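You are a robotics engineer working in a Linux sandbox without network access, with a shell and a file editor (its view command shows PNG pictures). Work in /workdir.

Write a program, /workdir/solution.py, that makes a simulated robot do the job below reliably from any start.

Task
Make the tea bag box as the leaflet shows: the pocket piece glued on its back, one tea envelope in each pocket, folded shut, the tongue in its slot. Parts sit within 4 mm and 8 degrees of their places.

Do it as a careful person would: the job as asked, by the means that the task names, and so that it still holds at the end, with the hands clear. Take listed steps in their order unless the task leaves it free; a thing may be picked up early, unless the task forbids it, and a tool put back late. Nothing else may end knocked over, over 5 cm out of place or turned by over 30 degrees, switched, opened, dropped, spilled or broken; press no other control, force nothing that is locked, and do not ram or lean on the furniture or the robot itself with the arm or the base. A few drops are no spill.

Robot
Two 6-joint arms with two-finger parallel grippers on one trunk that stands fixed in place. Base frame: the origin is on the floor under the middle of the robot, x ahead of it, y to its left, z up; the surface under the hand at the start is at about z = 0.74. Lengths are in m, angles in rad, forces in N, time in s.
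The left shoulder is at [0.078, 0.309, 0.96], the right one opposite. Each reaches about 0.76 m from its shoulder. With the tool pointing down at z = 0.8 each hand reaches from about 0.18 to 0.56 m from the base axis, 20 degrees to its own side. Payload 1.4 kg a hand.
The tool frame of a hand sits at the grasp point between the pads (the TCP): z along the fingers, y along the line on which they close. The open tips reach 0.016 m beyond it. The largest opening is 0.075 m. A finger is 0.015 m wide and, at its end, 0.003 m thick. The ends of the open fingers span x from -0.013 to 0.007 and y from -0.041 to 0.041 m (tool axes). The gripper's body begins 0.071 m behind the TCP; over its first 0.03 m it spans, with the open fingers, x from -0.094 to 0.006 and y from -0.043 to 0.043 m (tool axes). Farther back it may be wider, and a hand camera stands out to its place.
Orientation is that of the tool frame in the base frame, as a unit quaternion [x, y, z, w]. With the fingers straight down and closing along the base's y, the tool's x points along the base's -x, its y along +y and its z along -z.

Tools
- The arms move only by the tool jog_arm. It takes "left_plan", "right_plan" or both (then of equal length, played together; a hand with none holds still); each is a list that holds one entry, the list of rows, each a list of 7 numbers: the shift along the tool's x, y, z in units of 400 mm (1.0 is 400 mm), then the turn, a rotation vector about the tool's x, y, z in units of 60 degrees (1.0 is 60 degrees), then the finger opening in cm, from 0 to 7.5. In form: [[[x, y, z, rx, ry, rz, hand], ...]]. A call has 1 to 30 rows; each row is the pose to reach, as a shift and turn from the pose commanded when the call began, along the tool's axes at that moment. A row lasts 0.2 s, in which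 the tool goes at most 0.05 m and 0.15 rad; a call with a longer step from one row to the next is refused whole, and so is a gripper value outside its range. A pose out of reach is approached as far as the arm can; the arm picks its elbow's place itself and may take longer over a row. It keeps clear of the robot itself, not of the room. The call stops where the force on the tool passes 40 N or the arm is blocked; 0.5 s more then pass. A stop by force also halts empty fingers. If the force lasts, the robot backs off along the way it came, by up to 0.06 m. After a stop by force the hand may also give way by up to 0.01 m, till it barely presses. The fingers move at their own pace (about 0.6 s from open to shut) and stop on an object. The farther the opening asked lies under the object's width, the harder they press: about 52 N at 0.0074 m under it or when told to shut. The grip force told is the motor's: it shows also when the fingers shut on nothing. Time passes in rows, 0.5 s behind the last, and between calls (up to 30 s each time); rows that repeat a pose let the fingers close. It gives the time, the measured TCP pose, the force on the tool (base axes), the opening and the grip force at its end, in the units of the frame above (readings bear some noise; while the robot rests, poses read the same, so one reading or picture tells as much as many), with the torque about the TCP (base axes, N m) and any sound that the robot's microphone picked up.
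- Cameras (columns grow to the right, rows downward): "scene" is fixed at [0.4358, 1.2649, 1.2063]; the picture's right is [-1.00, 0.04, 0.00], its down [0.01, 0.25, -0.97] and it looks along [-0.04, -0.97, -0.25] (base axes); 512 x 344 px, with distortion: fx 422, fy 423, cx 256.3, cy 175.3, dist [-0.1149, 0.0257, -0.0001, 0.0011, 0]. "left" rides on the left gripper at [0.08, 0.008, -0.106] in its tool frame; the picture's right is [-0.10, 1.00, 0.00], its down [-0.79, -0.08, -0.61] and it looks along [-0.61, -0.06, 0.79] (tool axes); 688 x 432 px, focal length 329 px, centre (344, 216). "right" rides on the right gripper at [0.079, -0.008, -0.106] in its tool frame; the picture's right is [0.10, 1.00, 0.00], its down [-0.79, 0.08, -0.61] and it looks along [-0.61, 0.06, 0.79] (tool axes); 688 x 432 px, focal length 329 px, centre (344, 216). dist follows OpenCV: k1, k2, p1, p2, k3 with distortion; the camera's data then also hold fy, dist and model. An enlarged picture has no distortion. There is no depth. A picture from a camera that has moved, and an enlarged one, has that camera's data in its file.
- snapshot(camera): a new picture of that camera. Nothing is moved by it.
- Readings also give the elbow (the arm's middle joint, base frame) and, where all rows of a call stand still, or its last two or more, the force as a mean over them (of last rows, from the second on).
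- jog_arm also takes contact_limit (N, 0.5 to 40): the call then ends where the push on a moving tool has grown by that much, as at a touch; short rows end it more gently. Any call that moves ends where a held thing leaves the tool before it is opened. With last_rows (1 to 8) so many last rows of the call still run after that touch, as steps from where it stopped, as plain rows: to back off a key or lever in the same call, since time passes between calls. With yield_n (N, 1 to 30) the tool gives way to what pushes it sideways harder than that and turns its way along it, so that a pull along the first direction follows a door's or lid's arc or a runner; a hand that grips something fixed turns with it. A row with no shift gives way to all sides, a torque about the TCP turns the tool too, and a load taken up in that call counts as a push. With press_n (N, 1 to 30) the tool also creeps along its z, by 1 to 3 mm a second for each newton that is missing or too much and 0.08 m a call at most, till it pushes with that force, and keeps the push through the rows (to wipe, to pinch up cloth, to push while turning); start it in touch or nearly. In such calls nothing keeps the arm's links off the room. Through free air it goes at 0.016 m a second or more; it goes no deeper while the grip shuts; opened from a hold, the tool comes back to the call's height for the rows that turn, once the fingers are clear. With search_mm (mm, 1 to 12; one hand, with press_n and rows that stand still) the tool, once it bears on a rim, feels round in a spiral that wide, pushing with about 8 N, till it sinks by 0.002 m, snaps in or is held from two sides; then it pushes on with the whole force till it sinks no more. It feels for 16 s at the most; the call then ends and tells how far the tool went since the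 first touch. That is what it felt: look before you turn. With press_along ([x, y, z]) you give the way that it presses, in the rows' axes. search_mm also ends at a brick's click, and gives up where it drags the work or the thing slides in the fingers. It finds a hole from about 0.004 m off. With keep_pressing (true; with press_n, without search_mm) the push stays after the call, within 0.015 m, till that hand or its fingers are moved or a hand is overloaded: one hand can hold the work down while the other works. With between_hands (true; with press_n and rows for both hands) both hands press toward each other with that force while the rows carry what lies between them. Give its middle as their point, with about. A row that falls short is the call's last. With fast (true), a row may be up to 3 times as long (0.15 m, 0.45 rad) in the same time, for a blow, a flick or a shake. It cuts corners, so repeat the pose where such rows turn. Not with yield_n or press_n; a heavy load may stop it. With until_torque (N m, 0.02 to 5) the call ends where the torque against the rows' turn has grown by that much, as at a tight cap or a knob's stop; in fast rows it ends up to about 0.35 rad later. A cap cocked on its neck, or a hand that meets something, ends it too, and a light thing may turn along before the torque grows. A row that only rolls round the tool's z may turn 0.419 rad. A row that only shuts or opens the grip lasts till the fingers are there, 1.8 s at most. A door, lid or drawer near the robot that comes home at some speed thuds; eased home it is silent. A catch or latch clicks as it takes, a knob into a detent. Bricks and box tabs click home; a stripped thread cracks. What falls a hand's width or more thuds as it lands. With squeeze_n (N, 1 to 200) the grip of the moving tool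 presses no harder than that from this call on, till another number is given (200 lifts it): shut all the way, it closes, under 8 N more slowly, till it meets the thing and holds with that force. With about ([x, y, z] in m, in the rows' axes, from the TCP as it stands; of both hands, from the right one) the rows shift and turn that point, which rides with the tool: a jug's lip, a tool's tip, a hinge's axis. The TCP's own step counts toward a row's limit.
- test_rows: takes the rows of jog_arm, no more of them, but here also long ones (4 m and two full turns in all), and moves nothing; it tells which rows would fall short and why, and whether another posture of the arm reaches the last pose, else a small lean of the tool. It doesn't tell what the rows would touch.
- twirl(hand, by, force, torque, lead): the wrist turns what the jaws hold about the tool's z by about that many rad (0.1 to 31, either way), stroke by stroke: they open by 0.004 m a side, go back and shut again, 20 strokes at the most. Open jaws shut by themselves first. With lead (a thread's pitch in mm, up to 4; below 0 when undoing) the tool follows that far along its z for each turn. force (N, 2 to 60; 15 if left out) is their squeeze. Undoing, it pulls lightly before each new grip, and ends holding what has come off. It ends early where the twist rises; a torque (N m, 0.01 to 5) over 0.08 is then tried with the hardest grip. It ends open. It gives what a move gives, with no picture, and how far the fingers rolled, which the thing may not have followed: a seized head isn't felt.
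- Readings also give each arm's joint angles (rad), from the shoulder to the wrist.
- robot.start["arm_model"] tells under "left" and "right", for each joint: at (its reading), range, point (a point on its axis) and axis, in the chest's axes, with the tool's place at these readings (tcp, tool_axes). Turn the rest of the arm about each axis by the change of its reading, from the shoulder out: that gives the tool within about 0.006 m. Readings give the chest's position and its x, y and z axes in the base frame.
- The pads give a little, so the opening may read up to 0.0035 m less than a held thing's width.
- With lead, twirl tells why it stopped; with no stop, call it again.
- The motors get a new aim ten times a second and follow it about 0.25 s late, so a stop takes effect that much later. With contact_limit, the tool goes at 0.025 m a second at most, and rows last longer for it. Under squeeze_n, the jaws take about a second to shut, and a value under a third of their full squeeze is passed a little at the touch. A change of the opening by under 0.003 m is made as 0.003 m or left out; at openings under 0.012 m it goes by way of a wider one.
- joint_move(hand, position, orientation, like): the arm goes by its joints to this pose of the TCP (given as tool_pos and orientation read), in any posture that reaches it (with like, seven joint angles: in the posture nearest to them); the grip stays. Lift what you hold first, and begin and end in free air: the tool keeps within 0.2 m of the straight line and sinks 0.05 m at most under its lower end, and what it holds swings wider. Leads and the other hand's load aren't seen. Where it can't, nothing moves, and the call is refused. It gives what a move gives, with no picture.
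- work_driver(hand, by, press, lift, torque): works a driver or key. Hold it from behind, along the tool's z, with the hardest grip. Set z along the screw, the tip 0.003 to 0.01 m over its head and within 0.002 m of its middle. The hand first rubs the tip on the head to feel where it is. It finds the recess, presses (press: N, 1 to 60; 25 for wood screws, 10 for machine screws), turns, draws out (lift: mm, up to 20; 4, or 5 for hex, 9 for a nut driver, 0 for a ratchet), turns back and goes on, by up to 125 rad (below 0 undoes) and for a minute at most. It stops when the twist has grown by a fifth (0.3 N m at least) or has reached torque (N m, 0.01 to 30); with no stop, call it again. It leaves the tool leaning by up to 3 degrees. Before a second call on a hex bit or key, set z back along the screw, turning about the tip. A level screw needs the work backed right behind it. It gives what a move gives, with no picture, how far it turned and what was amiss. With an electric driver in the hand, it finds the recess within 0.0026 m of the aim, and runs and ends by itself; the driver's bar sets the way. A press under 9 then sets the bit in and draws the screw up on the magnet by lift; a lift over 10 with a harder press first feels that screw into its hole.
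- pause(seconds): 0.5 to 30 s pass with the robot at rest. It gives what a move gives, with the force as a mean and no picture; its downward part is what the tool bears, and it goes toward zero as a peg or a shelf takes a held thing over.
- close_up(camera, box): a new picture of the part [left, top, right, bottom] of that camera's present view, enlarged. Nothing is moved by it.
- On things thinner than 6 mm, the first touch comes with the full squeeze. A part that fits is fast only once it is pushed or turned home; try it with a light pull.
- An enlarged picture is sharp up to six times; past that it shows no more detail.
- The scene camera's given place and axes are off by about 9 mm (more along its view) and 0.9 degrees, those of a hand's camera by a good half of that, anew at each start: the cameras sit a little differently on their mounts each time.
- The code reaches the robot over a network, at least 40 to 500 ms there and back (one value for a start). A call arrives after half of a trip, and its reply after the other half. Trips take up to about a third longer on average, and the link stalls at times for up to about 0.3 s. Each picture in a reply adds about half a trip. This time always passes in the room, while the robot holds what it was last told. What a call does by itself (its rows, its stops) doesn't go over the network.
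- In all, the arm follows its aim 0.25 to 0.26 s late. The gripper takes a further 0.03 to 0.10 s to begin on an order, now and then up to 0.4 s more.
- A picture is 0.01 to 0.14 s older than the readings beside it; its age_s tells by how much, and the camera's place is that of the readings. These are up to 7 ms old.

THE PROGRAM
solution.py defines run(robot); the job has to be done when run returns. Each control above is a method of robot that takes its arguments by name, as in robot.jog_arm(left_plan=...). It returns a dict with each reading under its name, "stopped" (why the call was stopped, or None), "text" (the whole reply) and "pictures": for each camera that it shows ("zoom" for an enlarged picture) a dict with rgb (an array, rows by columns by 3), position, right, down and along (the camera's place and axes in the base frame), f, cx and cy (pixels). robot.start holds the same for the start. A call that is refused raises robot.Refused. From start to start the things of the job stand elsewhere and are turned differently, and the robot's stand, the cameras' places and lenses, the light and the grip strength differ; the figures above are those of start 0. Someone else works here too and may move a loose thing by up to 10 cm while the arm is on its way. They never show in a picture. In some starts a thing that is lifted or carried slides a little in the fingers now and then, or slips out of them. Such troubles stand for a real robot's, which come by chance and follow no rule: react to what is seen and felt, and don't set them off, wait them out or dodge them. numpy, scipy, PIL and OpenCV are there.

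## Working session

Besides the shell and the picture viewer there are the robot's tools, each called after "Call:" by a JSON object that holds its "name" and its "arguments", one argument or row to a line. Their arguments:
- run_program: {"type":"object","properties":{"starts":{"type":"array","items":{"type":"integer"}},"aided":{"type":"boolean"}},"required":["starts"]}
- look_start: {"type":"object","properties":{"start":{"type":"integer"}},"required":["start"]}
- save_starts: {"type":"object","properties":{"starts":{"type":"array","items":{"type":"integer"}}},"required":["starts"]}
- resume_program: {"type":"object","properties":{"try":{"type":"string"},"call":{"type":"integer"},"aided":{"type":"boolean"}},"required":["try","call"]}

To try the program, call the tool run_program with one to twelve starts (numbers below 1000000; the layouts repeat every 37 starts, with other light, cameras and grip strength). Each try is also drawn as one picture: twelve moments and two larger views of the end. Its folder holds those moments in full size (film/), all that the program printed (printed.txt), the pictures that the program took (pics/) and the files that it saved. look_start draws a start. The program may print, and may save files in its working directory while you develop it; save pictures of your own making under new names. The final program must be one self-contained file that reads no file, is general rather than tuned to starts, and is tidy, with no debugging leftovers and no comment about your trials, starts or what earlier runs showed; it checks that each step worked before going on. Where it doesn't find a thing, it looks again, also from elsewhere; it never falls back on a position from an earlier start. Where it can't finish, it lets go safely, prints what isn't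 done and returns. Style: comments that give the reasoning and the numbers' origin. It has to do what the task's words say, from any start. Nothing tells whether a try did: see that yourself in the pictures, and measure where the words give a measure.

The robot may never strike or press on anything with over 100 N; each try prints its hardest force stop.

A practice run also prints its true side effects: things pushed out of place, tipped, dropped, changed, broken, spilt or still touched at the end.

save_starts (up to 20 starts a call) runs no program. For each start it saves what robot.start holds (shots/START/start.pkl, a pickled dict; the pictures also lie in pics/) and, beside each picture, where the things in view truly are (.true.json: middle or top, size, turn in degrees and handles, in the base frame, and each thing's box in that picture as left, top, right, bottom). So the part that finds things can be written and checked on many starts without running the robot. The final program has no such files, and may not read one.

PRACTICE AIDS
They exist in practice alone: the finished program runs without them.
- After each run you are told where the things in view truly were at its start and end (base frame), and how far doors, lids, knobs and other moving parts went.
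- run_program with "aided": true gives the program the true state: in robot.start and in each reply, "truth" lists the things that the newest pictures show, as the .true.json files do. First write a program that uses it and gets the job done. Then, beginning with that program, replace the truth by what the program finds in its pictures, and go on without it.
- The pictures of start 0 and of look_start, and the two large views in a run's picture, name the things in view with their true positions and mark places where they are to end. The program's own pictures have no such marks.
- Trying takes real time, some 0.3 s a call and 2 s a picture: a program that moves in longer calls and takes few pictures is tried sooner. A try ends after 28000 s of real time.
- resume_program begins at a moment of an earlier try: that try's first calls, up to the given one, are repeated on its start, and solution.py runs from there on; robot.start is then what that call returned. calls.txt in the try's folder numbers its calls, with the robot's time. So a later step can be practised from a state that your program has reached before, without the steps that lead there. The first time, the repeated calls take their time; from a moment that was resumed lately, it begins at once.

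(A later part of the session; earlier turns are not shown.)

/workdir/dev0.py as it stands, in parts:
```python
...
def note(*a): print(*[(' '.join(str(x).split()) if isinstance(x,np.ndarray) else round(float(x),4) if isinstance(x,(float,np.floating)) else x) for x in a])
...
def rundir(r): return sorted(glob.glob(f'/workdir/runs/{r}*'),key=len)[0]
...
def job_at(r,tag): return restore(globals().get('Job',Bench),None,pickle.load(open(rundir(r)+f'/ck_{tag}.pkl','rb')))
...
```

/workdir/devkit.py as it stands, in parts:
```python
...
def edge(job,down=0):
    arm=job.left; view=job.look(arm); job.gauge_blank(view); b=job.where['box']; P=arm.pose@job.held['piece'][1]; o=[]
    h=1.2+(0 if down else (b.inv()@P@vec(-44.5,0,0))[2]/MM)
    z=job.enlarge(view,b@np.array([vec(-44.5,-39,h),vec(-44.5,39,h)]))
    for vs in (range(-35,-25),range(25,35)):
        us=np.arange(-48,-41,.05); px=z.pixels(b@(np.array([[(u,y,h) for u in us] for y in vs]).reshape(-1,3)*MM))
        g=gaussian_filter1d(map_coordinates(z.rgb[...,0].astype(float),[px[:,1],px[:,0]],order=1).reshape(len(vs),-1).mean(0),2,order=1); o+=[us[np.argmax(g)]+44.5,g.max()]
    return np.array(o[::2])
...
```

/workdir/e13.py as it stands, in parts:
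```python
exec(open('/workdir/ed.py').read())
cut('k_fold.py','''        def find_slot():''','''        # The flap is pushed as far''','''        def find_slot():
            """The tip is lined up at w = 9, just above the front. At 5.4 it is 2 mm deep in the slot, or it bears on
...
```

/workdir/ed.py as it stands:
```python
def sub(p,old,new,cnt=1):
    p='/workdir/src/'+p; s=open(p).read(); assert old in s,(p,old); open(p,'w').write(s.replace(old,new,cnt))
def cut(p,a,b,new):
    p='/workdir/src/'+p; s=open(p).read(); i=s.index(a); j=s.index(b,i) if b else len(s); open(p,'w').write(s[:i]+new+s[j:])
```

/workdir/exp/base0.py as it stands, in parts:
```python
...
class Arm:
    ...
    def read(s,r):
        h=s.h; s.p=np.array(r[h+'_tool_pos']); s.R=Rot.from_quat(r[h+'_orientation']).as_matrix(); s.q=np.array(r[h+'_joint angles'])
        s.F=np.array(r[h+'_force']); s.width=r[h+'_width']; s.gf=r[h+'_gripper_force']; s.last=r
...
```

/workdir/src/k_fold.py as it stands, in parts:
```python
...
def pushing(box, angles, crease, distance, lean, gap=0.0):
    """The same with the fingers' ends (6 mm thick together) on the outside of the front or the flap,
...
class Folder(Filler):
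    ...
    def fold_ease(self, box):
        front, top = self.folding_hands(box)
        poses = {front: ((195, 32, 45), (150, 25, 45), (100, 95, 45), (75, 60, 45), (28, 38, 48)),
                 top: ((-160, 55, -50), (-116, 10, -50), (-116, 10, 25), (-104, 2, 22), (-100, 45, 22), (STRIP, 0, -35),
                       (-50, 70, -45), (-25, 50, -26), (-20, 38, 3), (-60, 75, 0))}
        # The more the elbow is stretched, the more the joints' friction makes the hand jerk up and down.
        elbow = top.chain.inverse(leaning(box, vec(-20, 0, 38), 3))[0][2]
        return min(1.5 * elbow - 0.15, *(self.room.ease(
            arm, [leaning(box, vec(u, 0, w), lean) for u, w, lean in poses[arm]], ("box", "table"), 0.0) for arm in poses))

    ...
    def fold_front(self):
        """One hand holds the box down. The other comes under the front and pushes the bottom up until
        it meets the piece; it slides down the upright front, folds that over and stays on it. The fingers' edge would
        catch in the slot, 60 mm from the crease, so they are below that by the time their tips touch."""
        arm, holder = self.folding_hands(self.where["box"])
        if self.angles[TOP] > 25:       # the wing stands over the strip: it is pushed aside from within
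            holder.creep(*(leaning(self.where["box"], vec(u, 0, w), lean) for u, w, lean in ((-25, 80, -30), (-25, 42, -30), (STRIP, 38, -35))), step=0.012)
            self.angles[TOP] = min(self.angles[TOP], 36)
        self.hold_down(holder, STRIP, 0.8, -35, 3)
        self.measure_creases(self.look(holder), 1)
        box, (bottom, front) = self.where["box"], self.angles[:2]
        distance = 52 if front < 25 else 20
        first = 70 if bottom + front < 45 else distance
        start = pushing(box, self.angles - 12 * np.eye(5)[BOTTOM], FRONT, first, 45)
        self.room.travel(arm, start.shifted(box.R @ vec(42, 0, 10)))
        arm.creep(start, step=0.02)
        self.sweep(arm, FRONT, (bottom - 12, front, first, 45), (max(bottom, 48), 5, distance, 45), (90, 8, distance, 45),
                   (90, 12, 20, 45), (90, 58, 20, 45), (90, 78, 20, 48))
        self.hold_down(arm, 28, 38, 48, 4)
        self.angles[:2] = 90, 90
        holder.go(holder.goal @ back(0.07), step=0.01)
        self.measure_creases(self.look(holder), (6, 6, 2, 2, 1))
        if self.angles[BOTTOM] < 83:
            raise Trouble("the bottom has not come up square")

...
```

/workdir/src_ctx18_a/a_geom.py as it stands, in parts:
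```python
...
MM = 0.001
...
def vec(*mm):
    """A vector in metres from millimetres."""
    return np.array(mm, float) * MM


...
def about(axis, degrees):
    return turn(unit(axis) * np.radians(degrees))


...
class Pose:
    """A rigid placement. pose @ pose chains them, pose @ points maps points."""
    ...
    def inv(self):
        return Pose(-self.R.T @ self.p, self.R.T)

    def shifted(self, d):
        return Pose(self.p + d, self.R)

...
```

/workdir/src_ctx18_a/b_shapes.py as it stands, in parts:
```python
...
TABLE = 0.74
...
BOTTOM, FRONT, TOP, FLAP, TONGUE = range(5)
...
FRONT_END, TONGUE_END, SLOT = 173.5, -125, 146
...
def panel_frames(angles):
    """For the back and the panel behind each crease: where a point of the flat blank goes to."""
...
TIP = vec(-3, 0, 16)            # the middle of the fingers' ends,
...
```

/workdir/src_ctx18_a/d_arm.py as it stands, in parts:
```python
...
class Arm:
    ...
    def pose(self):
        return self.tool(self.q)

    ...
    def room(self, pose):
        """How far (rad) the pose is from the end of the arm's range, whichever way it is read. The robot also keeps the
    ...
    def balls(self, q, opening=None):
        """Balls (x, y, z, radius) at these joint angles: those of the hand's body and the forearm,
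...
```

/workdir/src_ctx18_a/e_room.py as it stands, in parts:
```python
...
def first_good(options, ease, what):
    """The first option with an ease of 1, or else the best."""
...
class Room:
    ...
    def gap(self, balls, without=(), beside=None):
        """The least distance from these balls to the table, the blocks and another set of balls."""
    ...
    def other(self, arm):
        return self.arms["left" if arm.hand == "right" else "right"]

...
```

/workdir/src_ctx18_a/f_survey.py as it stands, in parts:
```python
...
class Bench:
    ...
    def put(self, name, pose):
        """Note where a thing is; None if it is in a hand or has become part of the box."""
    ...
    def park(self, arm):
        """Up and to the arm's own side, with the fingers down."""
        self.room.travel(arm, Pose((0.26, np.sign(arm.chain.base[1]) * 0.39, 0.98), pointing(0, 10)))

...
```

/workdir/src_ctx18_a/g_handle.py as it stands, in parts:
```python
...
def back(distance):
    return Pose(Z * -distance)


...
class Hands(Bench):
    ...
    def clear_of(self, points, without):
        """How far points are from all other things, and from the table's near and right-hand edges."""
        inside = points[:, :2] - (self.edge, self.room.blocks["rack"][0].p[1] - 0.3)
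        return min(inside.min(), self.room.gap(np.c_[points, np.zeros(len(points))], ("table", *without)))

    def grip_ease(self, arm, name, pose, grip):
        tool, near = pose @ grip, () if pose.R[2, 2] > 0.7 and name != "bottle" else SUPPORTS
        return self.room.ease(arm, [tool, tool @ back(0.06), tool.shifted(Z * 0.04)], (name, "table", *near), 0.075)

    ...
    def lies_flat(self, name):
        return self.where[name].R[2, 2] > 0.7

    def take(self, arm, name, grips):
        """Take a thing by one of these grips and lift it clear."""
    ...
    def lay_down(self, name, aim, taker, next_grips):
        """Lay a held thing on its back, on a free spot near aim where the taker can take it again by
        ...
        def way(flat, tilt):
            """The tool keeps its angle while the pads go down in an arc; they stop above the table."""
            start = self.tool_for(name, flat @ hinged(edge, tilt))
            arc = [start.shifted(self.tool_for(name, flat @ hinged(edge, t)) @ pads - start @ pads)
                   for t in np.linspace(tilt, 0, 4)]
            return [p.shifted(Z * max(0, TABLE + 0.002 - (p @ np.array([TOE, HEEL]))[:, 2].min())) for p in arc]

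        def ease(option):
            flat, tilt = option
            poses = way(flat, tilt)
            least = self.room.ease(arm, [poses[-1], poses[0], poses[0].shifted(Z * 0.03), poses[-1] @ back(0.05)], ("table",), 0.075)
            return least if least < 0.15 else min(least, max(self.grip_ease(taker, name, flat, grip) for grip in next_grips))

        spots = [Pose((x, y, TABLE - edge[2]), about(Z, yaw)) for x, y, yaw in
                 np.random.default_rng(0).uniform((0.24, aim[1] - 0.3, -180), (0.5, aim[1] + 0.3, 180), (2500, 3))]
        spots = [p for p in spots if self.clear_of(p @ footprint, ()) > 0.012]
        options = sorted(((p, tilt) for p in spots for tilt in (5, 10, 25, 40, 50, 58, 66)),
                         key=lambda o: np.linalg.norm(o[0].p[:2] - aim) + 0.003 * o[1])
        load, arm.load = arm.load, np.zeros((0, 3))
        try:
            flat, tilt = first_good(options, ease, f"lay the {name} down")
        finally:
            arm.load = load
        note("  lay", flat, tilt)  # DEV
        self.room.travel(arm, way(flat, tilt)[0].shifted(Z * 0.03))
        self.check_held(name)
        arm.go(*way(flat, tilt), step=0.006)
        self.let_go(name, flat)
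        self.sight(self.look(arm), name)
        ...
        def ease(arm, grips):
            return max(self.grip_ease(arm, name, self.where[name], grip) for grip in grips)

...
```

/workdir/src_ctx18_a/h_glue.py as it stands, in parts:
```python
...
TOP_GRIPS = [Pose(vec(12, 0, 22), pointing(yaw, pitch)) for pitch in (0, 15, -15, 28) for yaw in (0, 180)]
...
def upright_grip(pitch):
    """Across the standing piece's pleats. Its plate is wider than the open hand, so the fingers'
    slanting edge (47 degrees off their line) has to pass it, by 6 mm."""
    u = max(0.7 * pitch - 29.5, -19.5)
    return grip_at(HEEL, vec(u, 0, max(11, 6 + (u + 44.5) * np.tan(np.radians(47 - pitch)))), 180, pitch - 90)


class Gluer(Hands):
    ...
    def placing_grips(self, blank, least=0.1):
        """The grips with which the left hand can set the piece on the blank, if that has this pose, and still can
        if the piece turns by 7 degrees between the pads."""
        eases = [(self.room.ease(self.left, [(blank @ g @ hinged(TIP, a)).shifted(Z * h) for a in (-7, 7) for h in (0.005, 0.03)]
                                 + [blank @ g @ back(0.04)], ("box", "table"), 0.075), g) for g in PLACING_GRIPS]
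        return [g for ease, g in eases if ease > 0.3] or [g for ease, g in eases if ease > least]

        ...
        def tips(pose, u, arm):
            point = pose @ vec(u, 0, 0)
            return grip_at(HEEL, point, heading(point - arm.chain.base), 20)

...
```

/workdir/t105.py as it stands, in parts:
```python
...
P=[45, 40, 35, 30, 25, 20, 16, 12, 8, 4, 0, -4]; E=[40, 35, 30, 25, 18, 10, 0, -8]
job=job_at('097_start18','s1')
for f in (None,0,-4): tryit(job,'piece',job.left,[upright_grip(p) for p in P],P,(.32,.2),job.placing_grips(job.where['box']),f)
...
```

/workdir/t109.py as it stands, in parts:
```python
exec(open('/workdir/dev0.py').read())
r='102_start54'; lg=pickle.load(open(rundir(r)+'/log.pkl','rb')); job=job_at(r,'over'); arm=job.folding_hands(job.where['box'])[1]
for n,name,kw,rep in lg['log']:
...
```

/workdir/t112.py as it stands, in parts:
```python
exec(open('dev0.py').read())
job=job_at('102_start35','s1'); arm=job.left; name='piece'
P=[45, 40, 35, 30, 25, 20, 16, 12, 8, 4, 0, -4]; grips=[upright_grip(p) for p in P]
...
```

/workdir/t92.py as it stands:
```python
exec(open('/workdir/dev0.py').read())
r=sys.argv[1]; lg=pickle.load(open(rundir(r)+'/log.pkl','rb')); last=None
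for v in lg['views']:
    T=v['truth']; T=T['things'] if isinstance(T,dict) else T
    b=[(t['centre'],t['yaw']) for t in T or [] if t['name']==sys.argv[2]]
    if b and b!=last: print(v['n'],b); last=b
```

```bash
cd /workdir && cat src/j_fill.py; grep -n "lay_down\|lay_ready\|lay_piece" src/*.py; python3 t92.py 102_start42 'glue board'; ./o 102_start42 | grep -n "DONE\|box \[\|places\|shut on\|lay (" | cut -c1-150
```

```text
# ------------------------------------------------------------------------------------------------
# Steps 3 to 5: an envelope goes into each pocket.
# ------------------------------------------------------------------------------------------------
# In the rack an envelope is taken by its side edges from the label's side. Held so, the fingers would
# reach under it, so it is laid down and taken again at its tail, by the fingers' lowest corner.
RACK_GRIPS = [grip_at(vec(-3, 0, 9), vec(-22, 0, 0), 180, pitch - 90) for pitch in (40, 35, 30, 25, 18, 10, 0, -8)]
TAIL_GRIP = grip_at(TOE, vec(-30, 0, -2.2), 0, 36)
FLAT_GRIPS = [grip_at(TOE, vec(-8 if yaw == 0 else 8, 0, -2.2), yaw, pitch) for pitch in (10, 25, 0) for yaw in (0, 180)]


def entering(pocket, u, lift, dip):
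    """An envelope's pose in the box's frame: the lower edge of its nose at u, lift (mm) over the
    pocket's floor, and its nose down by dip degrees."""
    R = about(Y, dip)
    return Pose(vec(u, 0, LEDGES[pocket][1] + lift) - R @ vec(34, 0, -2.5), R)


def way_in(pocket):
    """Aslant onto the ledge before the pocket's mouth, which forgives 3 mm along the way, and along the
    floor, until the fingers are 2 mm from the side walls."""
    mouth = MOUTHS[pocket]
    return [entering(pocket, mouth - 12, 6.8, 9), entering(pocket, mouth + 2, -0.5, 9),
            entering(pocket, mouth + 6, 0, 7), entering(pocket, (9, 10.5, 13)[pocket], 0.4, 5)]


class Filler(Carrier):
    def filling_ease(self, box):
        return self.room.ease(self.right, [box @ way_in(k)[i] @ TAIL_GRIP for k in (0, 2) for i in (0, -1)], ("box", "table"), 0.075)

    def present_box(self):
        """Leave the box with its mouths toward the right hand and its top wing raised by about 12 degrees. Springy card
        is tipped a second time and farther, but not once it holds an envelope, which would slide out."""
        tilt = 32 + max(0, self.angles[TOP]) if self.angles[TOP] < 8.5 and all(self.where[name] for name in ORDER) else 0
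        if not tilt and self.filling_ease(self.where["box"]) > 0.4:
            return
        places = sorted(self.places(self.filling_ease, [(0, 110)]),
                        key=lambda p: np.linalg.norm(p.p[:2] - (0.34, self.middle)) + abs(p.yaw - 70) / 600)
        pose = self.take_box_to([[p, tipped(p, TOP, tilt)] for p in places])[0]
        arm = self.arms[self.held["box"][0]]
        if tilt:
            self.tip_box(pose, TOP, tilt)
        self.set_down(pose)
        self.measure_creases(self.close_look(arm, "box"))
        self.park(self.left)

    def fill(self, name):
        if name not in self.held:
            self.present_box()
        self.lay_ready(name, (self.where["box"] @ vec(-60, -110, 0))[:2], self.right, [TAIL_GRIP], RACK_GRIPS, FLAT_GRIPS)
        self.present_box()
        self.take(self.right, name, [TAIL_GRIP])
        self.check_held(name)
        self.insert(name)

    def over_roof(self, view, name):
        """Whether an envelope's colour shows on its pocket's roof, beside the notch."""
        pocket = ORDER.index(name)
        roof = np.array([vec(MOUTHS[pocket] + 3.5, side * v, ROOFS[pocket]) for v in range(20, 25) for side in (-1, 1)])
        share = sample(view.mask(name), view.pixels(self.where["box"] @ roof), 0).mean()
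        note("  roof", name, share)  # DEV
        return share > 0.5

    def push_in(self, name, way):
        """The box is light and is pushed along by up to 10 mm, so a picture has to show the envelope's nose under the
        roof. How far does not matter, since it is slid home later, and more pushing would only wedge it."""
        arm = self.right
        arm.creep(*(self.tool_for(name, self.where["box"] @ pose) for pose in way), step=0.003)
        for _ in range(3):
            view = self.look(arm)
            past = self.past(view, name)
            self.put("box", max((locate([past], BOX, "card", self.where["box"] @ Pose(vec(u, 0, 0)), UNMOVED, points=self.whole("box"))
                                 for u in (0, 5, 10)), key=lambda entry: entry[1])[0])
            self.sight(past, "box")
            depth = (self.where["box"].inv() @ arm.pose @ self.held[name][1] @ vec(34, 0, 0))[0] / MM - MOUTHS[ORDER.index(name)]
            note("  depth", depth, tr("envelope", "box"))  # DEV
            if self.over_roof(view, name):
                break
            if depth > 2.5:
                return
            arm.creep(arm.goal.shifted(self.where["box"].R @ vec(5, 0, -0.5)), step=0.003)
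        raise Trouble(f"the {name} envelope has not gone into its pocket")

    def insert(self, name):
        """The side walls leave the envelope 3 mm on either side, so it is lined up while it is over them."""
        arm, pocket = self.right, ORDER.index(name)
        way, held = way_in(pocket), self.held[name][1]
        self.hover(name, "box", lambda: self.where["box"] @ way[0], (((37 - LEDGES[pocket][1]) * MM, 0.0013), (0.0, 0.002)))
        note(tr("envelope", "box"))  # DEV
        if np.linalg.norm(self.held[name][1].minus(held)[3:]) > 0.2:
            raise Trouble(f"the {name} envelope has turned in the fingers")
        try:
            self.push_in(name, way)
        except Trouble:
            arm.creep(*(self.tool_for(name, self.where["box"] @ pose) for pose in way[-2::-1]), step=0.008)
            raise
        self.let_go(name, None)
        note(tr("envelope", "box"))  # DEV
src/g_handle.py:163:    def lay_down(self, name, aim, taker, next_grips):
src/g_handle.py:202:    def lay_ready(self, name, aim, taker, next_grips, standing_grips, lying_grips):
src/g_handle.py:215:        self.lay_down(name, aim, taker, next_grips)
src/h_glue.py:69:    def lay_piece(self):
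src/h_glue.py:72:        self.lay_ready("piece", (0.32, 0.2), self.left, self.placing_grips(self.where["box"]),
src/h_glue.py:309:        self.lay_piece()
src/j_fill.py:51:        self.lay_ready(name, (self.where["box"] @ vec(-60, -110, 0))[:2], self.right, [TAIL_GRIP], RACK_GRIPS, FLAT_GRIPS)
src/l_job.py:11:                ("lay the pocket piece ready", ["box", "piece"], self.lay_piece),
6 [([0.456, 0.268, 0.765], -96.0)]
217 [([0.455, 0.268, 0.765], -96.0)]
842 [([0.453, 0.24, 0.765], -86.0)]
4:#136 t213 DONE find the things box=[425.  23. 741.]/-64.0/0 piece=[398. 274. 792.]/-96.0/90 envelope=[ 514. -204.  782.]/-80.0/90 envelope=[ 337. -2
6:#171 t247   shut on piece 0.0675 8.3 [ 0.8 0.3 -0.4]
7:#172 t249   lay ([290.2 173.4 740. ] mm, [ 0.   0.  78.3] deg) 5
9:#180 t263 DONE lay the pocket piece ready box=[425.  23. 741.]/-64.0/0 piece=[293. 167. 758.]/168.0/0 envelope=[ 514. -204.  782.]/-80.0/90 envelope
11:#210 t295   shut on bottle 0.0289 23.6 [0.6 0.7 1.8]
32:#301 t390 DONE spread the glue box=[425.  23. 741.]/-64.0/0 piece=[293. 167. 758.]/168.0/0 envelope=[ 514. -204.  782.]/-80.0/90 envelope=[ 337. -2
34:#326 t415   shut on piece 0.0675 8.7 [ 0.5 -0.9 0.7]
56:#404 t483   places 1.5
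57:#404 t483   box [('left', 1), ('left', 3), ('left', 4), ('left', 7)] ([355.6  34.9 741.5] mm, [ 0.   0.  68.3] deg)
58:#429 t514   shut on box 0.0675 8.3 [ 0.6 -0.5 1.3]
63:#448 t544 DONE set the pocket piece on the back box=[355.  33. 741.]/159.0/0 piece=[356.  32. 759.]/159.0/0 envelope=[ 514. -204.  782.]/-80.0/90 e
65:#467 t564   shut on green 0.0556 8.9 [-0.4 -0.1 1.7]
66:#468 t566   lay ([456.5  22.2 742.5] mm, [ 0.   0.  96.1] deg) 10
69:#508 t615   shut on green 0.0554 6.2 [ 2.6 -1.1 4.8]
78:#557 t663 DONE put the green envelope in box=[357.  38. 741.]/159.0/0 piece=[358.  37. 759.]/159.0/0 envelope=[348.  10. 746.]/158.0/2 envelope=[ 3
80:#574 t681   shut on yellow 0.0556 9.0 [0.3 0.3 0.3]
81:#575 t682   lay ([456.5  23.2 742.5] mm, [ 0.   0.  96.1] deg) 25
84:#609 t726   shut on yellow 0.0554 8.0 [-0.8 -2.1 3.7]
92:#635 t753 DONE put the yellow envelope in box=[358.  40. 741.]/158.0/0 piece=[359.  39. 759.]/158.0/0 envelope=[348.  12. 746.]/157.0/2 envelope=[3
94:#659 t778   shut on purple 0.0556 9.5 [ 0.1 -0.4 -0.4]
95:#660 t779   lay ([456.5  22.9 742.5] mm, [ 0.   0.  96.1] deg) 10
98:#701 t830   shut on purple 0.0554 9.2 [-0.1 -0.1 1.5]
106:#733 t861 DONE put the purple envelope in box=[358.  40. 741.]/158.0/0 piece=[359.  39. 759.]/158.0/0 envelope=[348.  12. 746.]/157.0/2 envelope=[
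108:#733 t861   places 1.4539
109:#733 t861   places 1.0
110:#733 t861   box [('left', 5)] ([307.2  39.8 741.5] mm, [ 0.   0.  94.4] deg)
111:#749 t897   shut on box 0.0667 7.1 [ 1.1 -1.1 -0.4]
118:#769 t930 DONE slide the envelopes home box=[308.  34. 741.]/-175.0/0 piece=[309.  34. 759.]/-175.0/0 envelope=[309.  44. 745.]/-175.0/0 envelope=
149:#1028 t1180 DONE fold the box shut box=[307.  37. 741.]/-175.0/0 piece=[308.  37. 759.]/-175.0/0 envelope=[308.  46. 745.]/-175.0/0 envelope=[308.
```

```bash
cd /workdir && cat > e14.py <<'E'
exec(open('/workdir/ed.py').read())
sub('g_handle.py','''    def lay_down(self, name, aim, taker, next_grips):
        """Lay a held thing on its back, on a free spot near aim where the taker can take it again by
        one of next_grips. If it was taken upright, the wrist can seldom turn the whole right angle, so
        the thing is set aslant on its lower edge and pressed flat, turning between the pads."""''','''    def lay_down(self, name, aim, taker, next_grips, any_grips):
        """Lay a held thing on its back, on a free spot near aim where the taker can take it again by one of
        next_grips, or else by one of any_grips. If it was taken upright, the wrist can seldom turn the whole
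        right angle, so the thing is set aslant on its lower edge and pressed flat, turning between the pads."""''')
cut('g_handle.py','''        def ease(option):
            flat, tilt = option''','''        load, arm.load = arm.load''','''        def ease(option):
            flat, tilt, clear = option
            poses = way(flat, tilt)
            least = min(clear / 0.012, self.room.ease(
                arm, [poses[-1], poses[0], poses[0].shifted(Z * 0.03), poses[-1] @ back(0.05)], ("table",), 0.075))
            return least if least < 0.15 else max(worth * min(1, least, max(self.grip_ease(taker, name, flat, grip) for grip in grips))
                                                  for worth, grips in ((1, next_grips), (0.3, any_grips)))

        spots = [Pose((x, y, TABLE - edge[2]), about(Z, yaw)) for x, y, yaw in
                 np.random.default_rng(0).uniform((0.22, aim[1] - 0.35, -180), (0.5, aim[1] + 0.3, 180), (7000, 3))]
        spots = [(p, self.clear_of(p @ footprint, ())) for p in spots]
        options = sorted(((p, tilt, clear) for p, clear in spots if clear > 0.005 for tilt in (5, 10, 25, 40, 50, 58, 66)),
                         key=lambda o: np.linalg.norm(o[0].p[:2] - aim) + 0.003 * o[1])
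''')
sub('g_handle.py','flat, tilt = first_good(options','flat, tilt, _ = first_good(options')
cut('g_handle.py','''        if name not in self.held:
            if self.lies_flat(name) and ease(taker''',None,'''        for least in (0.3, 0.15):
            if name not in self.held:
                if self.lies_flat(name) and ease(taker, next_grips) > least:
                    return
                grips = lying_grips if self.lies_flat(name) else standing_grips
                arm = taker if ease(taker, grips) > 0.15 else self.room.other(taker)
                self.park(self.room.other(arm))
                self.take(arm, name, grips)
            arm = self.arms[self.held[name][0]]
            self.lay_down(name, aim, taker, next_grips, lying_grips)
            if arm is not taker:
                self.park(arm)
''')
E
python3 e14.py && cat > t113.py <<'E'
exec(open('dev0.py').read())
import time
class Stop(Exception): pass
def tryit(job,name,arm,grips,labels,aim,nxt,anyg):
    g=first_good(grips,lambda g:job.grip_ease(arm,name,job.where[name],g),'x'); t=time.time()
    w=job.where[name]; job.held[name]=(arm.hand,g.inv()); job.put(name,None)
    def tv(*a,**k): raise Stop
    job.room.travel=tv
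    try: job.lay_down(name,aim,arm,nxt,anyg)
    except Stop: pass
    except Trouble as e: print('   TROUBLE',e)
    del job.held[name]; job.put(name,w); print('     pitch',labels[grips.index(g)],'cpu %.1f'%(time.time()-t))
P=[45, 40, 35, 30, 25, 20, 16, 12, 8, 4, 0, -4]
for r in ('102_start35','097_start18','102_start42','102_start54'):
    job=job_at(r,'s1'); print(r)
    tryit(job,'piece',job.left,[upright_grip(p) for p in P],P,(.32,.2),job.placing_grips(job.where['box']),TOP_GRIPS)
E
python3 t113.py | grep -v "ease x"; python3 t92.py 102_start42 'craft glue' | tail -8; sed -n 11,34p runs/102_start42/out.txt | cut -c1-150 >/dev/null; ./o 102_start42 | sed -n 11,33p | cut -c1-150
```

```text
102_start35
  ease lay the piece down 0.9972
  lay ([237.8 105.  740. ] mm, [ 0.  0. 93.] deg) 50
     pitch 8 cpu 5.3
097_start18
  ease lay the piece down 1
  lay ([319.6 178.4 740. ] mm, [ 0.   0.  66.5] deg) 40
     pitch 4 cpu 2.7
102_start42
  ease lay the piece down 1
  lay ([304.7 163.7 740. ] mm, [ 0.   0.  71.1] deg) 5
     pitch 45 cpu 2.4
102_start54
  ease lay the piece down 1
  lay ([311.3 147.  740. ] mm, [  -0.   -0. -105.] deg) 25
     pitch 30 cpu 2.0
228 [([0.443, 0.046, 0.796], -128.0)]
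235 [([0.444, 0.046, 0.796], -128.0)]
249 [([0.456, 0.017, 0.834], -128.0)]
256 [([0.459, 0.015, 0.8], -128.0)]
260 [([0.459, 0.015, 0.798], -128.0)]
274 [([0.538, 0.26, 0.86], -96.0)]
298 [([0.54, 0.259, 0.814], -96.0)]
842 [([0.537, 0.246, 0.814], -86.0)]
#210 t295   shut on bottle 0.0289 23.6 [0.6 0.7 1.8]
#217 t301   held bottle 0.696 ([43.7 -0.1 71.2] mm, [  -0.3 -150.6   -0. ] deg) [ 0.8 -0.1 0.86] [ 0.03 -0.56 -0.03]
#225 t310   drop 7.5 7.7376 0.0 [0.2 0.2 0.2]
#228 t312   drop 6.3 4.7774 0.281 [ 1.1 -1. 1.1]
#231 t314   drop 5.1 4.6815 0.281 [ 0.8 -1.3 -1.2]
#235 t318   drop 3.9 3.9674 0.3636 [-2.3 0.1 0.7]
#237 t321   dab 2.9244 [-15.73 -16.98 2.75] [-0.4 1.1 1.6]
#239 t323   dab 2.9244 [ -5.45 -16.99 3.19] [0.2 0.1 3.5]
#241 t326   dab 2.9244 [ 4.42 -16.78 3.12] [-0.1 1. 2.7]
#243 t329   dab 2.9244 [ 14.53 -17.03 2.98] [-0.8 1.2 4.5]
#245 t331   dab 2.9244 [ 24.81 -17.78 3.13] [-0.6 0.4 3.9]
#256 t341   drop 7.5 7.8347 0.0 [-0.8 1.1 -0.5]
#260 t344   drop 6.3 5.4703 0.3967 [ 0.3 -0.7 -0.3]
#262 t347   dab 4.9703 [-14.77 19.07 4.48] [-0.1 0.6 0.7]
#264 t350   dab 4.9703 [-4.55 18.02 4.43] [0.7 0.3 0.1]
#266 t353   dab 4.9703 [ 5.53 18.8 4.45] [0. 0.4 0.6]
#268 t355   dab 4.9703 [15.97 18.38 4.1 ] [-0.2 0.1 0.5]
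#269 t357   dab 4.9703 [26.69 18.07 4.72] [-0.8 0.8 0.9]
#294 t381   home [0. 0. 0.] [-0.08 0.1 -0.45] [-0.2 0.6 5.5]
#301 t390   dots -18 [0.44 0.22 0.22 0.44 0.56 0.56]
#301 t390   dots 18 [0.89 0.67 0.78 0.56 0.56 0.67]
#301 t390 DONE spread the glue box=[425.  23. 741.]/-64.0/0 piece=[293. 167. 758.]/168.0/0 envelope=[ 514. -204.  782.]/-80.0/90 envelope=[ 337. -236.
#301 t390 == checkpoint s3
```

```bash
cd /workdir && ./o 102_start42 | sed -n 118,126p | cut -c1-170; cat > t114.py <<'E'
exec(open('dev0.py').read())
r='102_start42'; lg=pickle.load(open(rundir(r)+'/log.pkl','rb')); job=job_at(r,'s8'); arm=job.left
B=job.room.blocks['glue board']; print(B); job.room.blocks={'glue board':B}
for n,name,kw,rep in lg['log']:
    if 298<n<850 and name=='jog_arm':
        h='left' if 'left_plan' in kw else 'right'; arm=job.arms[h]
        arm.note(rep); g=[job.room.gap(b,('table',))*1e3 for b in arm.balls(arm.q)]
        if min(g)<14: print(n,h,np.round(arm.pose@TIP/MM,1),np.round(g,1),arm.force)
E
python3 t114.py
```

```text
#769 t930 DONE slide the envelopes home box=[308.  34. 741.]/-175.0/0 piece=[309.  34. 759.]/-175.0/0 envelope=[309.  44. 745.]/-175.0/0 envelope=[309.  43. 754.]/-175.0/
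#769 t930 == checkpoint s8
#773 t934   creases 0.9784 ([306.7  38.8 743.1] mm, [-0.2  0.7 94.6] deg) [19.97 0.79 9.17 3.38 -0.94] box=[308.  34. 741.]/-175.0/0 top=11.0 flap=1.3 tongue=-0.0 bottom=
#791 t952   holding right [ 2.31 0.65 -1.32] [ 0. -2.5 6.1]
#793 t953   creases 0.9496 ([306.5  39.9 741.7] mm, [-0.1  0.6 94.8] deg) [19.58 1.14 9.61 3.91 -0.92] box=[307.  36. 741.]/-175.0/0 top=11.0 flap=1.3 tongue=-0.0 bottom=
#839 t999   holding left [-3.42 1.38 0.96] [-0.4 3.3 6.7]
#842 t1002   creases 0.9502 ([308.9  39.2 742.5] mm, [-0.1  0.6 94.3] deg) [90.89 89.88 10.3 3.1 -0.93] box=[307.  36. 741.]/-175.0/0 front=89.4 bottom=91.3 flap=1.3 tong
#842 t1002 == checkpoint front
#846 t1006   wing [9. 4. 8.] 0.799 [ 9. 3. 10.] 0.7929 [ 9. 2. 35.] 0.4432 box=[307.  36. 741.]/-175.0/0 front=89.4 bottom=91.3 tongue=-0.0 flap=1.3 top=10.9
(([455.2 275.8 744. ] mm, [ 0.   0.  -6.4] deg), array([0.15, 0.06, 0.  ]))
794 left [288.  245.  750.8] [26.2  8.3] [-0.4  0.7  3.5]
795 left [287.3 228.7 750.2] [22.3  6.8] [-0.4  5.3  8.3]
796 left [287.  212.1 749.7] [20.   5.9] [-0.5  5.6 11.4]
797 left [288.7 197.3 749.1] [18.5  9.1] [-2.2  9.2 14.7]
798 left [288.7 197.2 748.9] [18.3  9.1] [-1.   7.1 14.7]
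799 left [289.4 196.  749.8] [22.7 11.6] [-1.   4.4  7.3]
800 left [292.6 198.2 751. ] [28.5 12.4] [-0.8 -0.2  0.1]
```

```bash
cd /workdir && cat > e15.py <<'E'
exec(open('/workdir/ed.py').read())
sub('k_fold.py','''        first = 70 if bottom + front < 45 else distance
        start = pushing(box, self.angles - 12 * np.eye(5)[BOTTOM], FRONT, first, 45)''','''        # A low wing rides up the fingers' flank, with the tips well under it; a high one they meet with their tips.
        first, early = (70, 5) if bottom + front < 45 else (distance, 12)
        start = pushing(box, self.angles - early * np.eye(5)[BOTTOM], FRONT, first, 45)''')
sub('k_fold.py','(bottom - 12, front, first, 45)','(bottom - early, front, first, 45)')
sub('k_fold.py','((195, 32, 45), (150, 25, 45),','((202, 25, 45), (160, 15, 45),')
E
python3 e15.py; cat > t115.py <<'E'
exec(open('dev0.py').read())
for b in (15,20,26):
  for e in (12,5):
    print(b,e,pushing(Pose(R=about(Z,90)),np.array([b-e,1,0,0,0.]),FRONT,70,45)@TIP/MM, panel_frames((b,1,0,0,0))[2]@vec(FRONT_END,0,0)/MM)
E
python3 t115.py; cat src/f_survey.py
```

```text
15 12 [  0.   165.73 -11.48] [168.53   0.    34.48]
15 5 [  0.   163.87   3.98] [168.53   0.    34.48]
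20 12 [  0.   164.6   -0.42] [164.99   0.    45.02]
20 5 [  0.   161.4   14.82] [164.99   0.    45.02]
26 12 [  0.   161.97  12.67] [159.56   0.    57.21]
26 5 [  0.   157.19  27.49] [159.56   0.    57.21]


# ------------------------------------------------------------------------------------------------
# Finding the things, and calibrating the arms on the flat blank.
# ------------------------------------------------------------------------------------------------
UPRIGHT = about(Y, 90)          # x down, and z (the inside, or the label) level
BOARD_TOP = TABLE + 0.008
# How each thing can stand or lie: its shape and its pose, apart from its place and heading.
STANCES = {
    "box": [(BLANK, Pose(Z * (TABLE + CARD * MM)))],
    "piece": [(PIECE, Pose(Z * (BOARD_TOP + 0.0445), UPRIGHT)), (PIECE, Pose(Z * TABLE))],
    "bottle": [(HOLSTERED, Pose(Z * (BOARD_TOP + 0.012)))],
    "hole": [(HOLE, Pose(Z * (BOARD_TOP + 0.012)))],
    **{colour: [(RACKED, Pose(Z * (BOARD_TOP + 0.034), UPRIGHT)), (ENVELOPE, Pose(Z * (TABLE + 0.0025)))]
       for colour in ORDER}}
COLOURS = {"box": "card", "piece": "card", "bottle": "pale", "hole": "dark", **{colour: colour for colour in ORDER}}


BLANK_ENDS = [np.array([(u, v, 0) for v in range(-30, 31, 10)]) * MM for u in (-116, FRONT_END)]
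BLANK_MARKS = np.array([(u, v, 0) for u in (-116, 25, FRONT_END) for v in (-40, 40)]) * MM


def facing(point, R, distance):
    """The pose with these axes at which the hand's camera has the point at some distance, in the
    upper middle of its picture (22 degrees off the fingers' line), where the fingers hide nothing."""
    return Pose(point - R @ (vec(80, 0, -106) + distance * np.array([-0.375, 0, 0.927])), R)


class Bench:
    """The two arms, the room, and where each thing was last seen."""

    def __init__(self, robot):
        self.robot = robot
        self.arms = {hand: Arm(robot, hand) for hand in ("left", "right")}
        self.left, self.right = self.arms["left"], self.arms["right"]
        self.room = Room(self.arms)
        self.where = {}
        self.angles = FLAT.copy()       # the creases' angles, degrees
        self.glued = False
        self.edge = None                # the x of the table's near edge

    def stance(self, name, pose):
        """The shape that a thing shows in a pose, and the pose set exactly upright or flat."""
        shape, stance = max(STANCES[name], key=lambda entry: entry[1].R[2] @ pose.R[2])
        return shape, Pose((*pose.p[:2], stance.p[2]), about(Z, heading(pose.R[:, 1]) - 90) @ stance.R)

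    def model(self, name, pose):
        """The shape that a thing shows in a pose, and its points."""
        if name == "box":
            shape = BOX if self.glued else BLANK
            return shape, shape.folded(self.angles)
        shape = self.stance(name, pose)[0]
        return shape, shape.points

    def put(self, name, pose):
        """Note where a thing is; None if it is in a hand or has become part of the box."""
        if name in ORDER and pose is not None and pose.R[0, 2] > 0.5:
            pose = pose @ Pose(R=about(X, 180))         # in the rack, the labels face the robot
        self.where[name] = pose
        self.room.blocks.pop(name, None)
        if pose is not None:
            self.room.blocks[name] = block(pose, self.model(name, pose)[1])

    def screened(self, view):
        """A view with the other arm left out."""
        other = self.room.other(view.arm)
        corners = np.array([(x, y, z) for x in (-1, 1) for y in (-1, 1) for z in (-1, 1)]) * 0.85
        for ball in other.balls(other.q)[0]:
            view.hide(ball[:3] + corners * ball[3])
        near = np.sign((other.pose.inv() @ view.camera.p)[1])
        for side in (near,) if len(other.load) else (1, -1):      # the far finger is behind what the hand holds
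            view.hide(other.pose @ finger_points(side, other.width), None, 4)
        return view

    def look(self, arm):
        return self.screened(arm.look())

    def enlarge(self, view, points, camera=None):
        """A close-up of some points of a view, at most six times enlarged."""
        size, pixels = np.array(view.hidden.shape[::-1]), view.pixels(points, camera)
        half = size / 2 * np.clip(np.max((np.ptp(pixels, axis=0) + 16) / size), 1 / 6, 1)
        middle = np.clip((pixels.min(0) + pixels.max(0)) / 2, half, size - half)
        reply = self.robot.close_up(camera=view.arm.hand, box=[int(n) for n in np.r_[middle - half, middle + half]])
        return self.screened(View(view.arm, reply["pictures"]["zoom"], view))

    def park(self, arm):
        """Up and to the arm's own side, with the fingers down."""
        self.room.travel(arm, Pose((0.26, np.sign(arm.chain.base[1]) * 0.39, 0.98), pointing(0, 10)))

    def plausible(self, name, p):
        """Whether a thing can be at p. At first the glue board is on the blank's left and the rack on
        its right; later nothing is behind the leaflet's foot, whose drawings would pass for parts."""
        if "far side" in self.room.blocks:
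            return 0.15 < p[0] < self.room.blocks["far side"][0].p[0] - self.room.blocks["far side"][1][0] - 0.04 and abs(p[1]) < 0.6
        if name == "box" or "box" not in self.where:
            return name == "box" and 0.2 < p[0] < 0.65 and abs(p[1]) < 0.28
        dx, dy = (p - self.where["box"].p)[:2]
        if name == "bottle":
            return "piece" in self.where and 0.06 < np.linalg.norm((p - self.where["piece"].p)[:2]) < 0.25 and -0.1 < dx < 0.2 and 0.14 < dy < 0.42
        return abs(dx) < 0.2 and 0.13 < (dy if name == "piece" else -dy) < 0.42

    def spot(self, view, name, stances=None):
        """(score, pose) of the best match for a thing anywhere in a picture; the score is 0 if none."""
        colour, best = COLOURS[name], (0.0, None)
        mask = view.mask(colour)
        if name == "box" or name in ORDER:             # white labels and the flap's white lining
            mask |= view.mask("white") & cv2.dilate(mask, np.ones((15, 15), np.uint8))
        for _, stance in stances or STANCES[name]:
            shape, points = self.model(name, stance)
            turns = [0] if name in ("bottle", "hole") else range(0, 180 if name in ORDER else 360, 10)
            tried = []
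            for overlap, pose in search(view, shape, points, mask, [stance], turns, lambda p: self.plausible(name, p)):
                if overlap < 0.4 or len(tried) == 4:
                    break
                if any(np.linalg.norm(pose.minus(p) * (20, 20, 20, 1, 1, 1)) < 0.6 for p in tried):
                    continue
                tried.append(pose)
                pose, share = locate([view], shape, colour, pose, ROUGHLY_ON_TABLE, points=points)
                if name != "box" or self.right_way_round(view, pose):
                    score = share * min(1, overlap / 0.7) * min(1, 0.2 + view.shown(pose @ points))
                    best = max(best, (score, pose), key=lambda entry: entry[0])
        return best

    def right_way_round(self, view, pose):
        """The blank's two ends look much alike in outline, but the flap's inside is mostly white."""
        lining = np.array([(u, v, 0) for u in range(-110, -90, 2) for v in range(-30, 31, 2)]) * MM
        lining = pose @ panel_frames(self.angles)[FLAP + 1] @ lining
        white = sample(view.mask("white"), view.pixels(lining), 0).mean()
        return white > 0.2 * max(view.shown(lining), 0.4) or (self.glued and view.shown(lining) < 0.4)

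    def survey_poses(self, arm):
        """Views of the whole table from high up, the likeliest first."""
        side = np.sign(arm.chain.base[1])
        return [Pose((x, side * y, z), pointing(side * yaw, pitch)) for x, y, z, yaw, pitch in (
            (0.28, 0.17, 0.98, 0, 0), (0.34, 0.27, 1.0, 0, 10), (0.25, 0.26, 1.0, -40, -5),
            (0.36, 0.15, 1.0, 35, 5), (0.4, 0.2, 1.02, -20, 20))]

    def find(self, names, arms, untouched=False):
        """Look over the table until each of the named things has been seen well, and then closely at doubtful matches."""
        best = {name: (0.0, None) for name in names}

        def examine(view):
            for name in [name for name in names if best[name][0] < 0.85]:
                best[name] = max(best[name], self.spot(view, name, STANCES[name][:1] if untouched else None), key=lambda entry: entry[0])
                note("  spot", view.arm.hand, name, *best[name])  # DEV
                if best[name][0] > 0.3:
                    self.put(name, best[name][1])

        for k, arm in itertools.product(range(5), arms):
            if any(score < 0.7 for score, _ in best.values()):
                with contextlib.suppress(Trouble):
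                    self.room.travel(arm, self.survey_poses(arm)[k])
                    examine(self.look(arm))
        for name, arm in itertools.product(names, arms):
            if 0.3 < best[name][0] < 0.6:
                with contextlib.suppress(Trouble):
                    examine(self.close_look(arm, name))
        for name, (score, _) in best.items():
            if score <= 0.45:
                raise Trouble(f"the {name} is not to be seen")

    def sight(self, view, name):
        """Bring a thing's pose up to date from a picture; returns how far it was from where it was thought."""
        before = self.where[name]
        shape, points = self.model(name, before)
        pose, share = locate([view], shape, COLOURS[name], self.stance(name, before)[1], points=points)
        for u in (-30, 30, -60, 60) if name == "box" else ():
            if share < 0.9:             # its long sides fit even if it has been moved along them
                other, fits = locate([view], shape, "card", self.stance(name, before)[1] @ Pose(vec(u, 0, 0)), points=points)
                if fits > share + 0.1:
                    pose, share = other, fits
        if np.linalg.norm(pose.p - before.p) < 0.008 and share > 0.5:
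            # It has not been moved, so what this picture leaves open is to stay as it was.
            pose, share = max((pose, share - 0.1), locate([view], shape, COLOURS[name], self.stance(name, before)[1], UNMOVED, points=points),
                              key=lambda entry: entry[1])
        elif share < 0.7:
            score, found = self.spot(view, name)
            if score > max(share, 0.5):
                shape, points = self.model(name, found)
                pose, share = locate([view], shape, COLOURS[name], self.stance(name, found)[1], points=points)
        note("  sight", name, share, pose, pose.minus(before)[:3] / MM)  # DEV
        if share < 0.5:
            raise Trouble(f"the {name} is not where it was")
        self.put(name, pose)
        return np.linalg.norm(self.where[name] @ points - before @ points, axis=1).mean()

    def close_look(self, arm, name):
        """A picture of a thing from close by."""
        points = self.where[name] @ self.model(name, self.where[name])[1]
        middle, beside = (points.min(0) + points.max(0)) / 2, self.room.beside(arm)
        ahead = heading(middle - arm.chain.base)
        poses = [facing(middle, pointing(ahead + yaw, pitch), distance)
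                 for distance in (0.24, 0.28) for yaw in (0, -30, 30, -60, 60) for pitch in (10, 25, 40)]
        self.room.travel(arm, first_good(poses, lambda p: self.room.ease(arm, [p], beside=beside) / 1.5, f"look at the {name}"))
        return self.look(arm)

    def find_bottle(self):
        """The bottle is pale and hard to pick out from afar, so it is first looked at where it should be."""
        self.put("bottle", self.where["bottle"] or self.where["hole"])
        try:
            self.sight(self.close_look(self.left, "bottle"), "bottle")
        except Trouble:
            self.find(["bottle"], [self.left])

    def survey(self):
        """Raise the hands, find the blank, calibrate on it, and then find everything else."""
        for arm in self.arms.values():
            arm.opening = 7.5
            arm.go(arm.pose.shifted(Z * np.clip(0.95 - arm.pose.p[2], 0.001, 0.15)))
        self.find(["box"], [self.left, self.right])
        # Until they have been seen, the things on the boards are given all the space they can be in.
        x, y, _ = self.where["box"].p
        self.room.blocks.update({"left side": block(Pose(), [(0.2, y + 0.11, 0.7), (1.0, 0.8, 0.87)]),
                                 "right side": block(Pose(), [(0.2, y - 0.11, 0.7), (1.0, -0.8, 0.82)]),
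                                 "middle": block(Pose(), [(0.2, -0.8, 0.7), (1.0, 0.8, 0.76)]),
                                 "leaflet": block(Pose((x + 0.17, y, TABLE), about(Y, 25)), [(0, -0.4, 0), (0.3, 0.4, 0.3)])})
        self.calibrate()
        self.find(["piece"], [self.left], True)
        self.put("bottle", Pose((*(self.where["piece"] @ vec(0, 0, -124.6))[:2], BOARD_TOP + 0.012)))      # behind the piece
        self.find_bottle()
        self.find(ORDER, [self.right], True)
        del self.room.blocks["right side"], self.room.blocks["middle"]
        self.note_boards()

    def note_boards(self):
        """The boards (300 x 120 mm) lie under their things. The leaflet's stand (420 mm wide, leaning
        back) and the tea things are behind and beside them; all of that space is left alone."""
        where, blocks = self.where, self.room.blocks
        bottle, far, near = where["bottle"].p, where["green"].p, where["yellow"].p
        glue = Pose((*bottle[:2], TABLE), about(Z, heading(bottle - where["piece"] @ vec(0, 0, 18))))
        rack = Pose((*(far + near)[:2] / 2, TABLE), about(Z, heading(far - near)))
        blocks["holder"] = block(glue, [vec(-22, -22, 0), vec(22, 22, 50)])
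        glue = glue @ Pose(vec(-85, 0, 0))
        blocks["glue board"], blocks["rack"] = block(glue, BOARD.points), block(rack, BOARD.points)
        for u in (-90, 0, 90):
            blocks[f"bars {u}"] = block(rack, [vec(u - 10, -36, 0), vec(u + 10, 36, 26)])
        x, y = (glue.p + rack.p)[:2] / 2
        blocks["leaflet"] = block(Pose((x + 0.17, y - 0.07, TABLE), about(Y, 25)), [(0, -0.25, 0), (0.3, 0.25, 0.3)])
        blocks["far side"] = block(Pose(), [(x + 0.23, -0.7, 0.7), (1.0, 0.8, 0.9)])
        blocks["left side"] = block(Pose(), [(0.2, glue.p[1] + 0.13, 0.7), (1.0, 0.8, 0.80)])

    def views_of_blank(self, arm, count):
        """[(view, the pixels of the blank's marks)], in postures that differ as much as they can. Both ends of
        the blank have to show, and the first view leaves the widest margin round it."""
        beside, view, found, taken = self.room.beside(arm), self.look(arm), [], []
        for k in range(count + 4):
            if k < 2:
                blank, margin = self.where["box"], 18 if k else 45
                corners = blank @ (np.array([(u, v, 0) for u in (-124 - margin, 173 + margin)
                                             for v in (-40 - margin, 0, 40 + margin)]) * MM)
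                poses = [facing(blank @ vec(u, v, 0), pointing(yaw, pitch, roll), distance) for u, v, yaw, pitch, roll, distance
                         in np.random.default_rng(0).uniform((-50, -40, -150, -45, -50, 0.19), (100, 40, 150, 50, 50, 0.35), (2500, 6))]
                # From behind x = 0.18 the plate under the arms would be in the way.
                poses = [p for p in poses if (p @ arm.mount()).p[0] > 0.18 and arm.room(p) > 0.15]
                shown = np.array([view.shown(corners, p @ arm.mount()) for p in poses])
                poses = [(s, p) for s, p in zip(shown, poses)
                         if s > 0.6 and self.room.ease(arm, [p], beside=beside) > 1.5]
                if not poses:
                    raise Trouble(f"the {arm.hand} hand has no room to look at the blank")
                shown, joints = np.array([s for s, _ in poses]), np.array([arm.joints_for(p) for _, p in poses])
            if taken:
                apart = np.linalg.norm((joints[:, None] - taken) * (2, 1.5, 1.5, 1, 1, 0.5), axis=2).min(1)
                choice = np.argmax(apart * shown ** 3)
            else:
                choice = np.argmax(shown - 0.2 * np.array([p.R[2, 2] for _, p in poses]))
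            taken.append(joints[choice])
            try:
                self.room.travel(arm, poses[choice][1])
            except Trouble:
                continue
            view = self.look(arm)
            score, pose = self.spot(view, "box")
            if score > 0.5:
                pose, share = locate([view], BLANK, "card", pose, (0.02, 0.02, 0.02, 0.05, 0.05, 0.1))
                if k == 0:
                    self.put("box", self.stance("box", pose)[1])
                if share > 0.8 and min(view.shown(pose @ end) for end in BLANK_ENDS) > 0.4:
                    found.append((view, view.pixels(pose @ BLANK_MARKS)))
            note("  view", arm.hand, len(poses), shown[choice], score, pose, len(found))  # DEV
            if len(found) == count:
                break
        if len(found) < count - 3:
            raise Trouble("the blank is not where it was seen")
        return found

    def fit_errors(self, seen):
        """Fit both arms' errors and the blank's place to the blank's corners in many pictures, and to
        the fingertips, which show how the cameras sit on the hands."""
        blank, n = self.where["box"], len(ERROR_SPREAD)
        part = {self.left: slice(0, n), self.right: slice(n, 2 * n)}
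        tips = [(views[0], fingertips(views)) for views in ([view for view, _ in seen if view.arm is arm] for arm in part)]
        spread = np.r_[ERROR_SPREAD, ERROR_SPREAD, 0.03, 0.03, 0.1]

        def blank_at(x):
            return Pose((*(blank.p[:2] + x[-3:-1]), TABLE + CARD * MM), about(Z, blank.yaw + np.degrees(x[-1])))

        def misses(x):
            """In units of their scatter: 1 px for the corners, since the joints have play."""
            result = [view.pixels(blank_at(x) @ BLANK_MARKS, view.arm.camera(view.q, x[part[view.arm]])) - pixels
                      for view, pixels in seen]
            for view, pixels in tips:
                a, b = view.pixels([apex(-1, view.opening), apex(1, view.opening)], view.arm.mount(x[part[view.arm]])) - pixels
                result.append(np.r_[(a + b) / 0.3, (a - b) / 0.5])
            return result

        x = np.zeros(len(spread))
        for loss in ("linear", "soft_l1"):
            x = spread * least_squares(lambda s: np.concatenate([m.ravel() for m in misses(s * spread)] + [s]),
                                       x / spread, loss=loss, f_scale=2, max_nfev=6).x
        scatter = [np.sqrt(np.mean(m ** 2)) for m in misses(x)[:len(seen)]]
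        note("calibrated", blank_at(x), np.percentile(scatter, (50, 80, 100)), *misses(x)[len(seen):])  # DEV
        if np.percentile(scatter, 85) > 3:
            raise Trouble("the pictures of the blank do not agree")
        for arm in part:
            arm.error = x[part[arm]]
            arm.goal = arm.tool(arm.command - arm.trim)
            note("  ", arm.hand, np.degrees(arm.error[:6]), arm.error[6:11] / MM, arm.error[11:14] / MM, np.degrees(arm.error[14:17]), arm.error[17:] / MM)  # DEV
        self.put("box", blank_at(x))

    def find_edge(self, views):
        """The table's near edge runs along y, and the floor beyond it is darker and less red than the wood."""
        xs = np.arange(0.1, 0.45, 0.002)
        points = np.stack(np.meshgrid(xs, np.arange(-0.3, 0.3, 0.01), TABLE, indexing="ij"), -1).reshape(-1, 3)
        rise, count = 0, 100
        for view in views:
            red = np.where(view.hidden, np.nan, np.clip(view.colours[..., 0] - view.colours[..., 2], -0.7, -0.1))
            red = sample(red, view.pixels(points), np.nan).reshape(len(xs), -1)
            rise, count = rise + np.nansum(red[4:] - red[:-4], 1), count + np.isfinite(red[4:] + red[:-4]).sum(1)
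        self.edge = xs[2 + np.argmax(rise / count)]
        note("  edge", self.edge, np.sort(rise / count)[[-1, -12]])  # DEV

    def calibrate(self):
        seen = []
        for arm in (self.right, self.left):
            self.park(self.room.other(arm))
            seen += self.views_of_blank(arm, 12)
        self.fit_errors(seen)
        self.find_edge([view for view, _ in seen])
```

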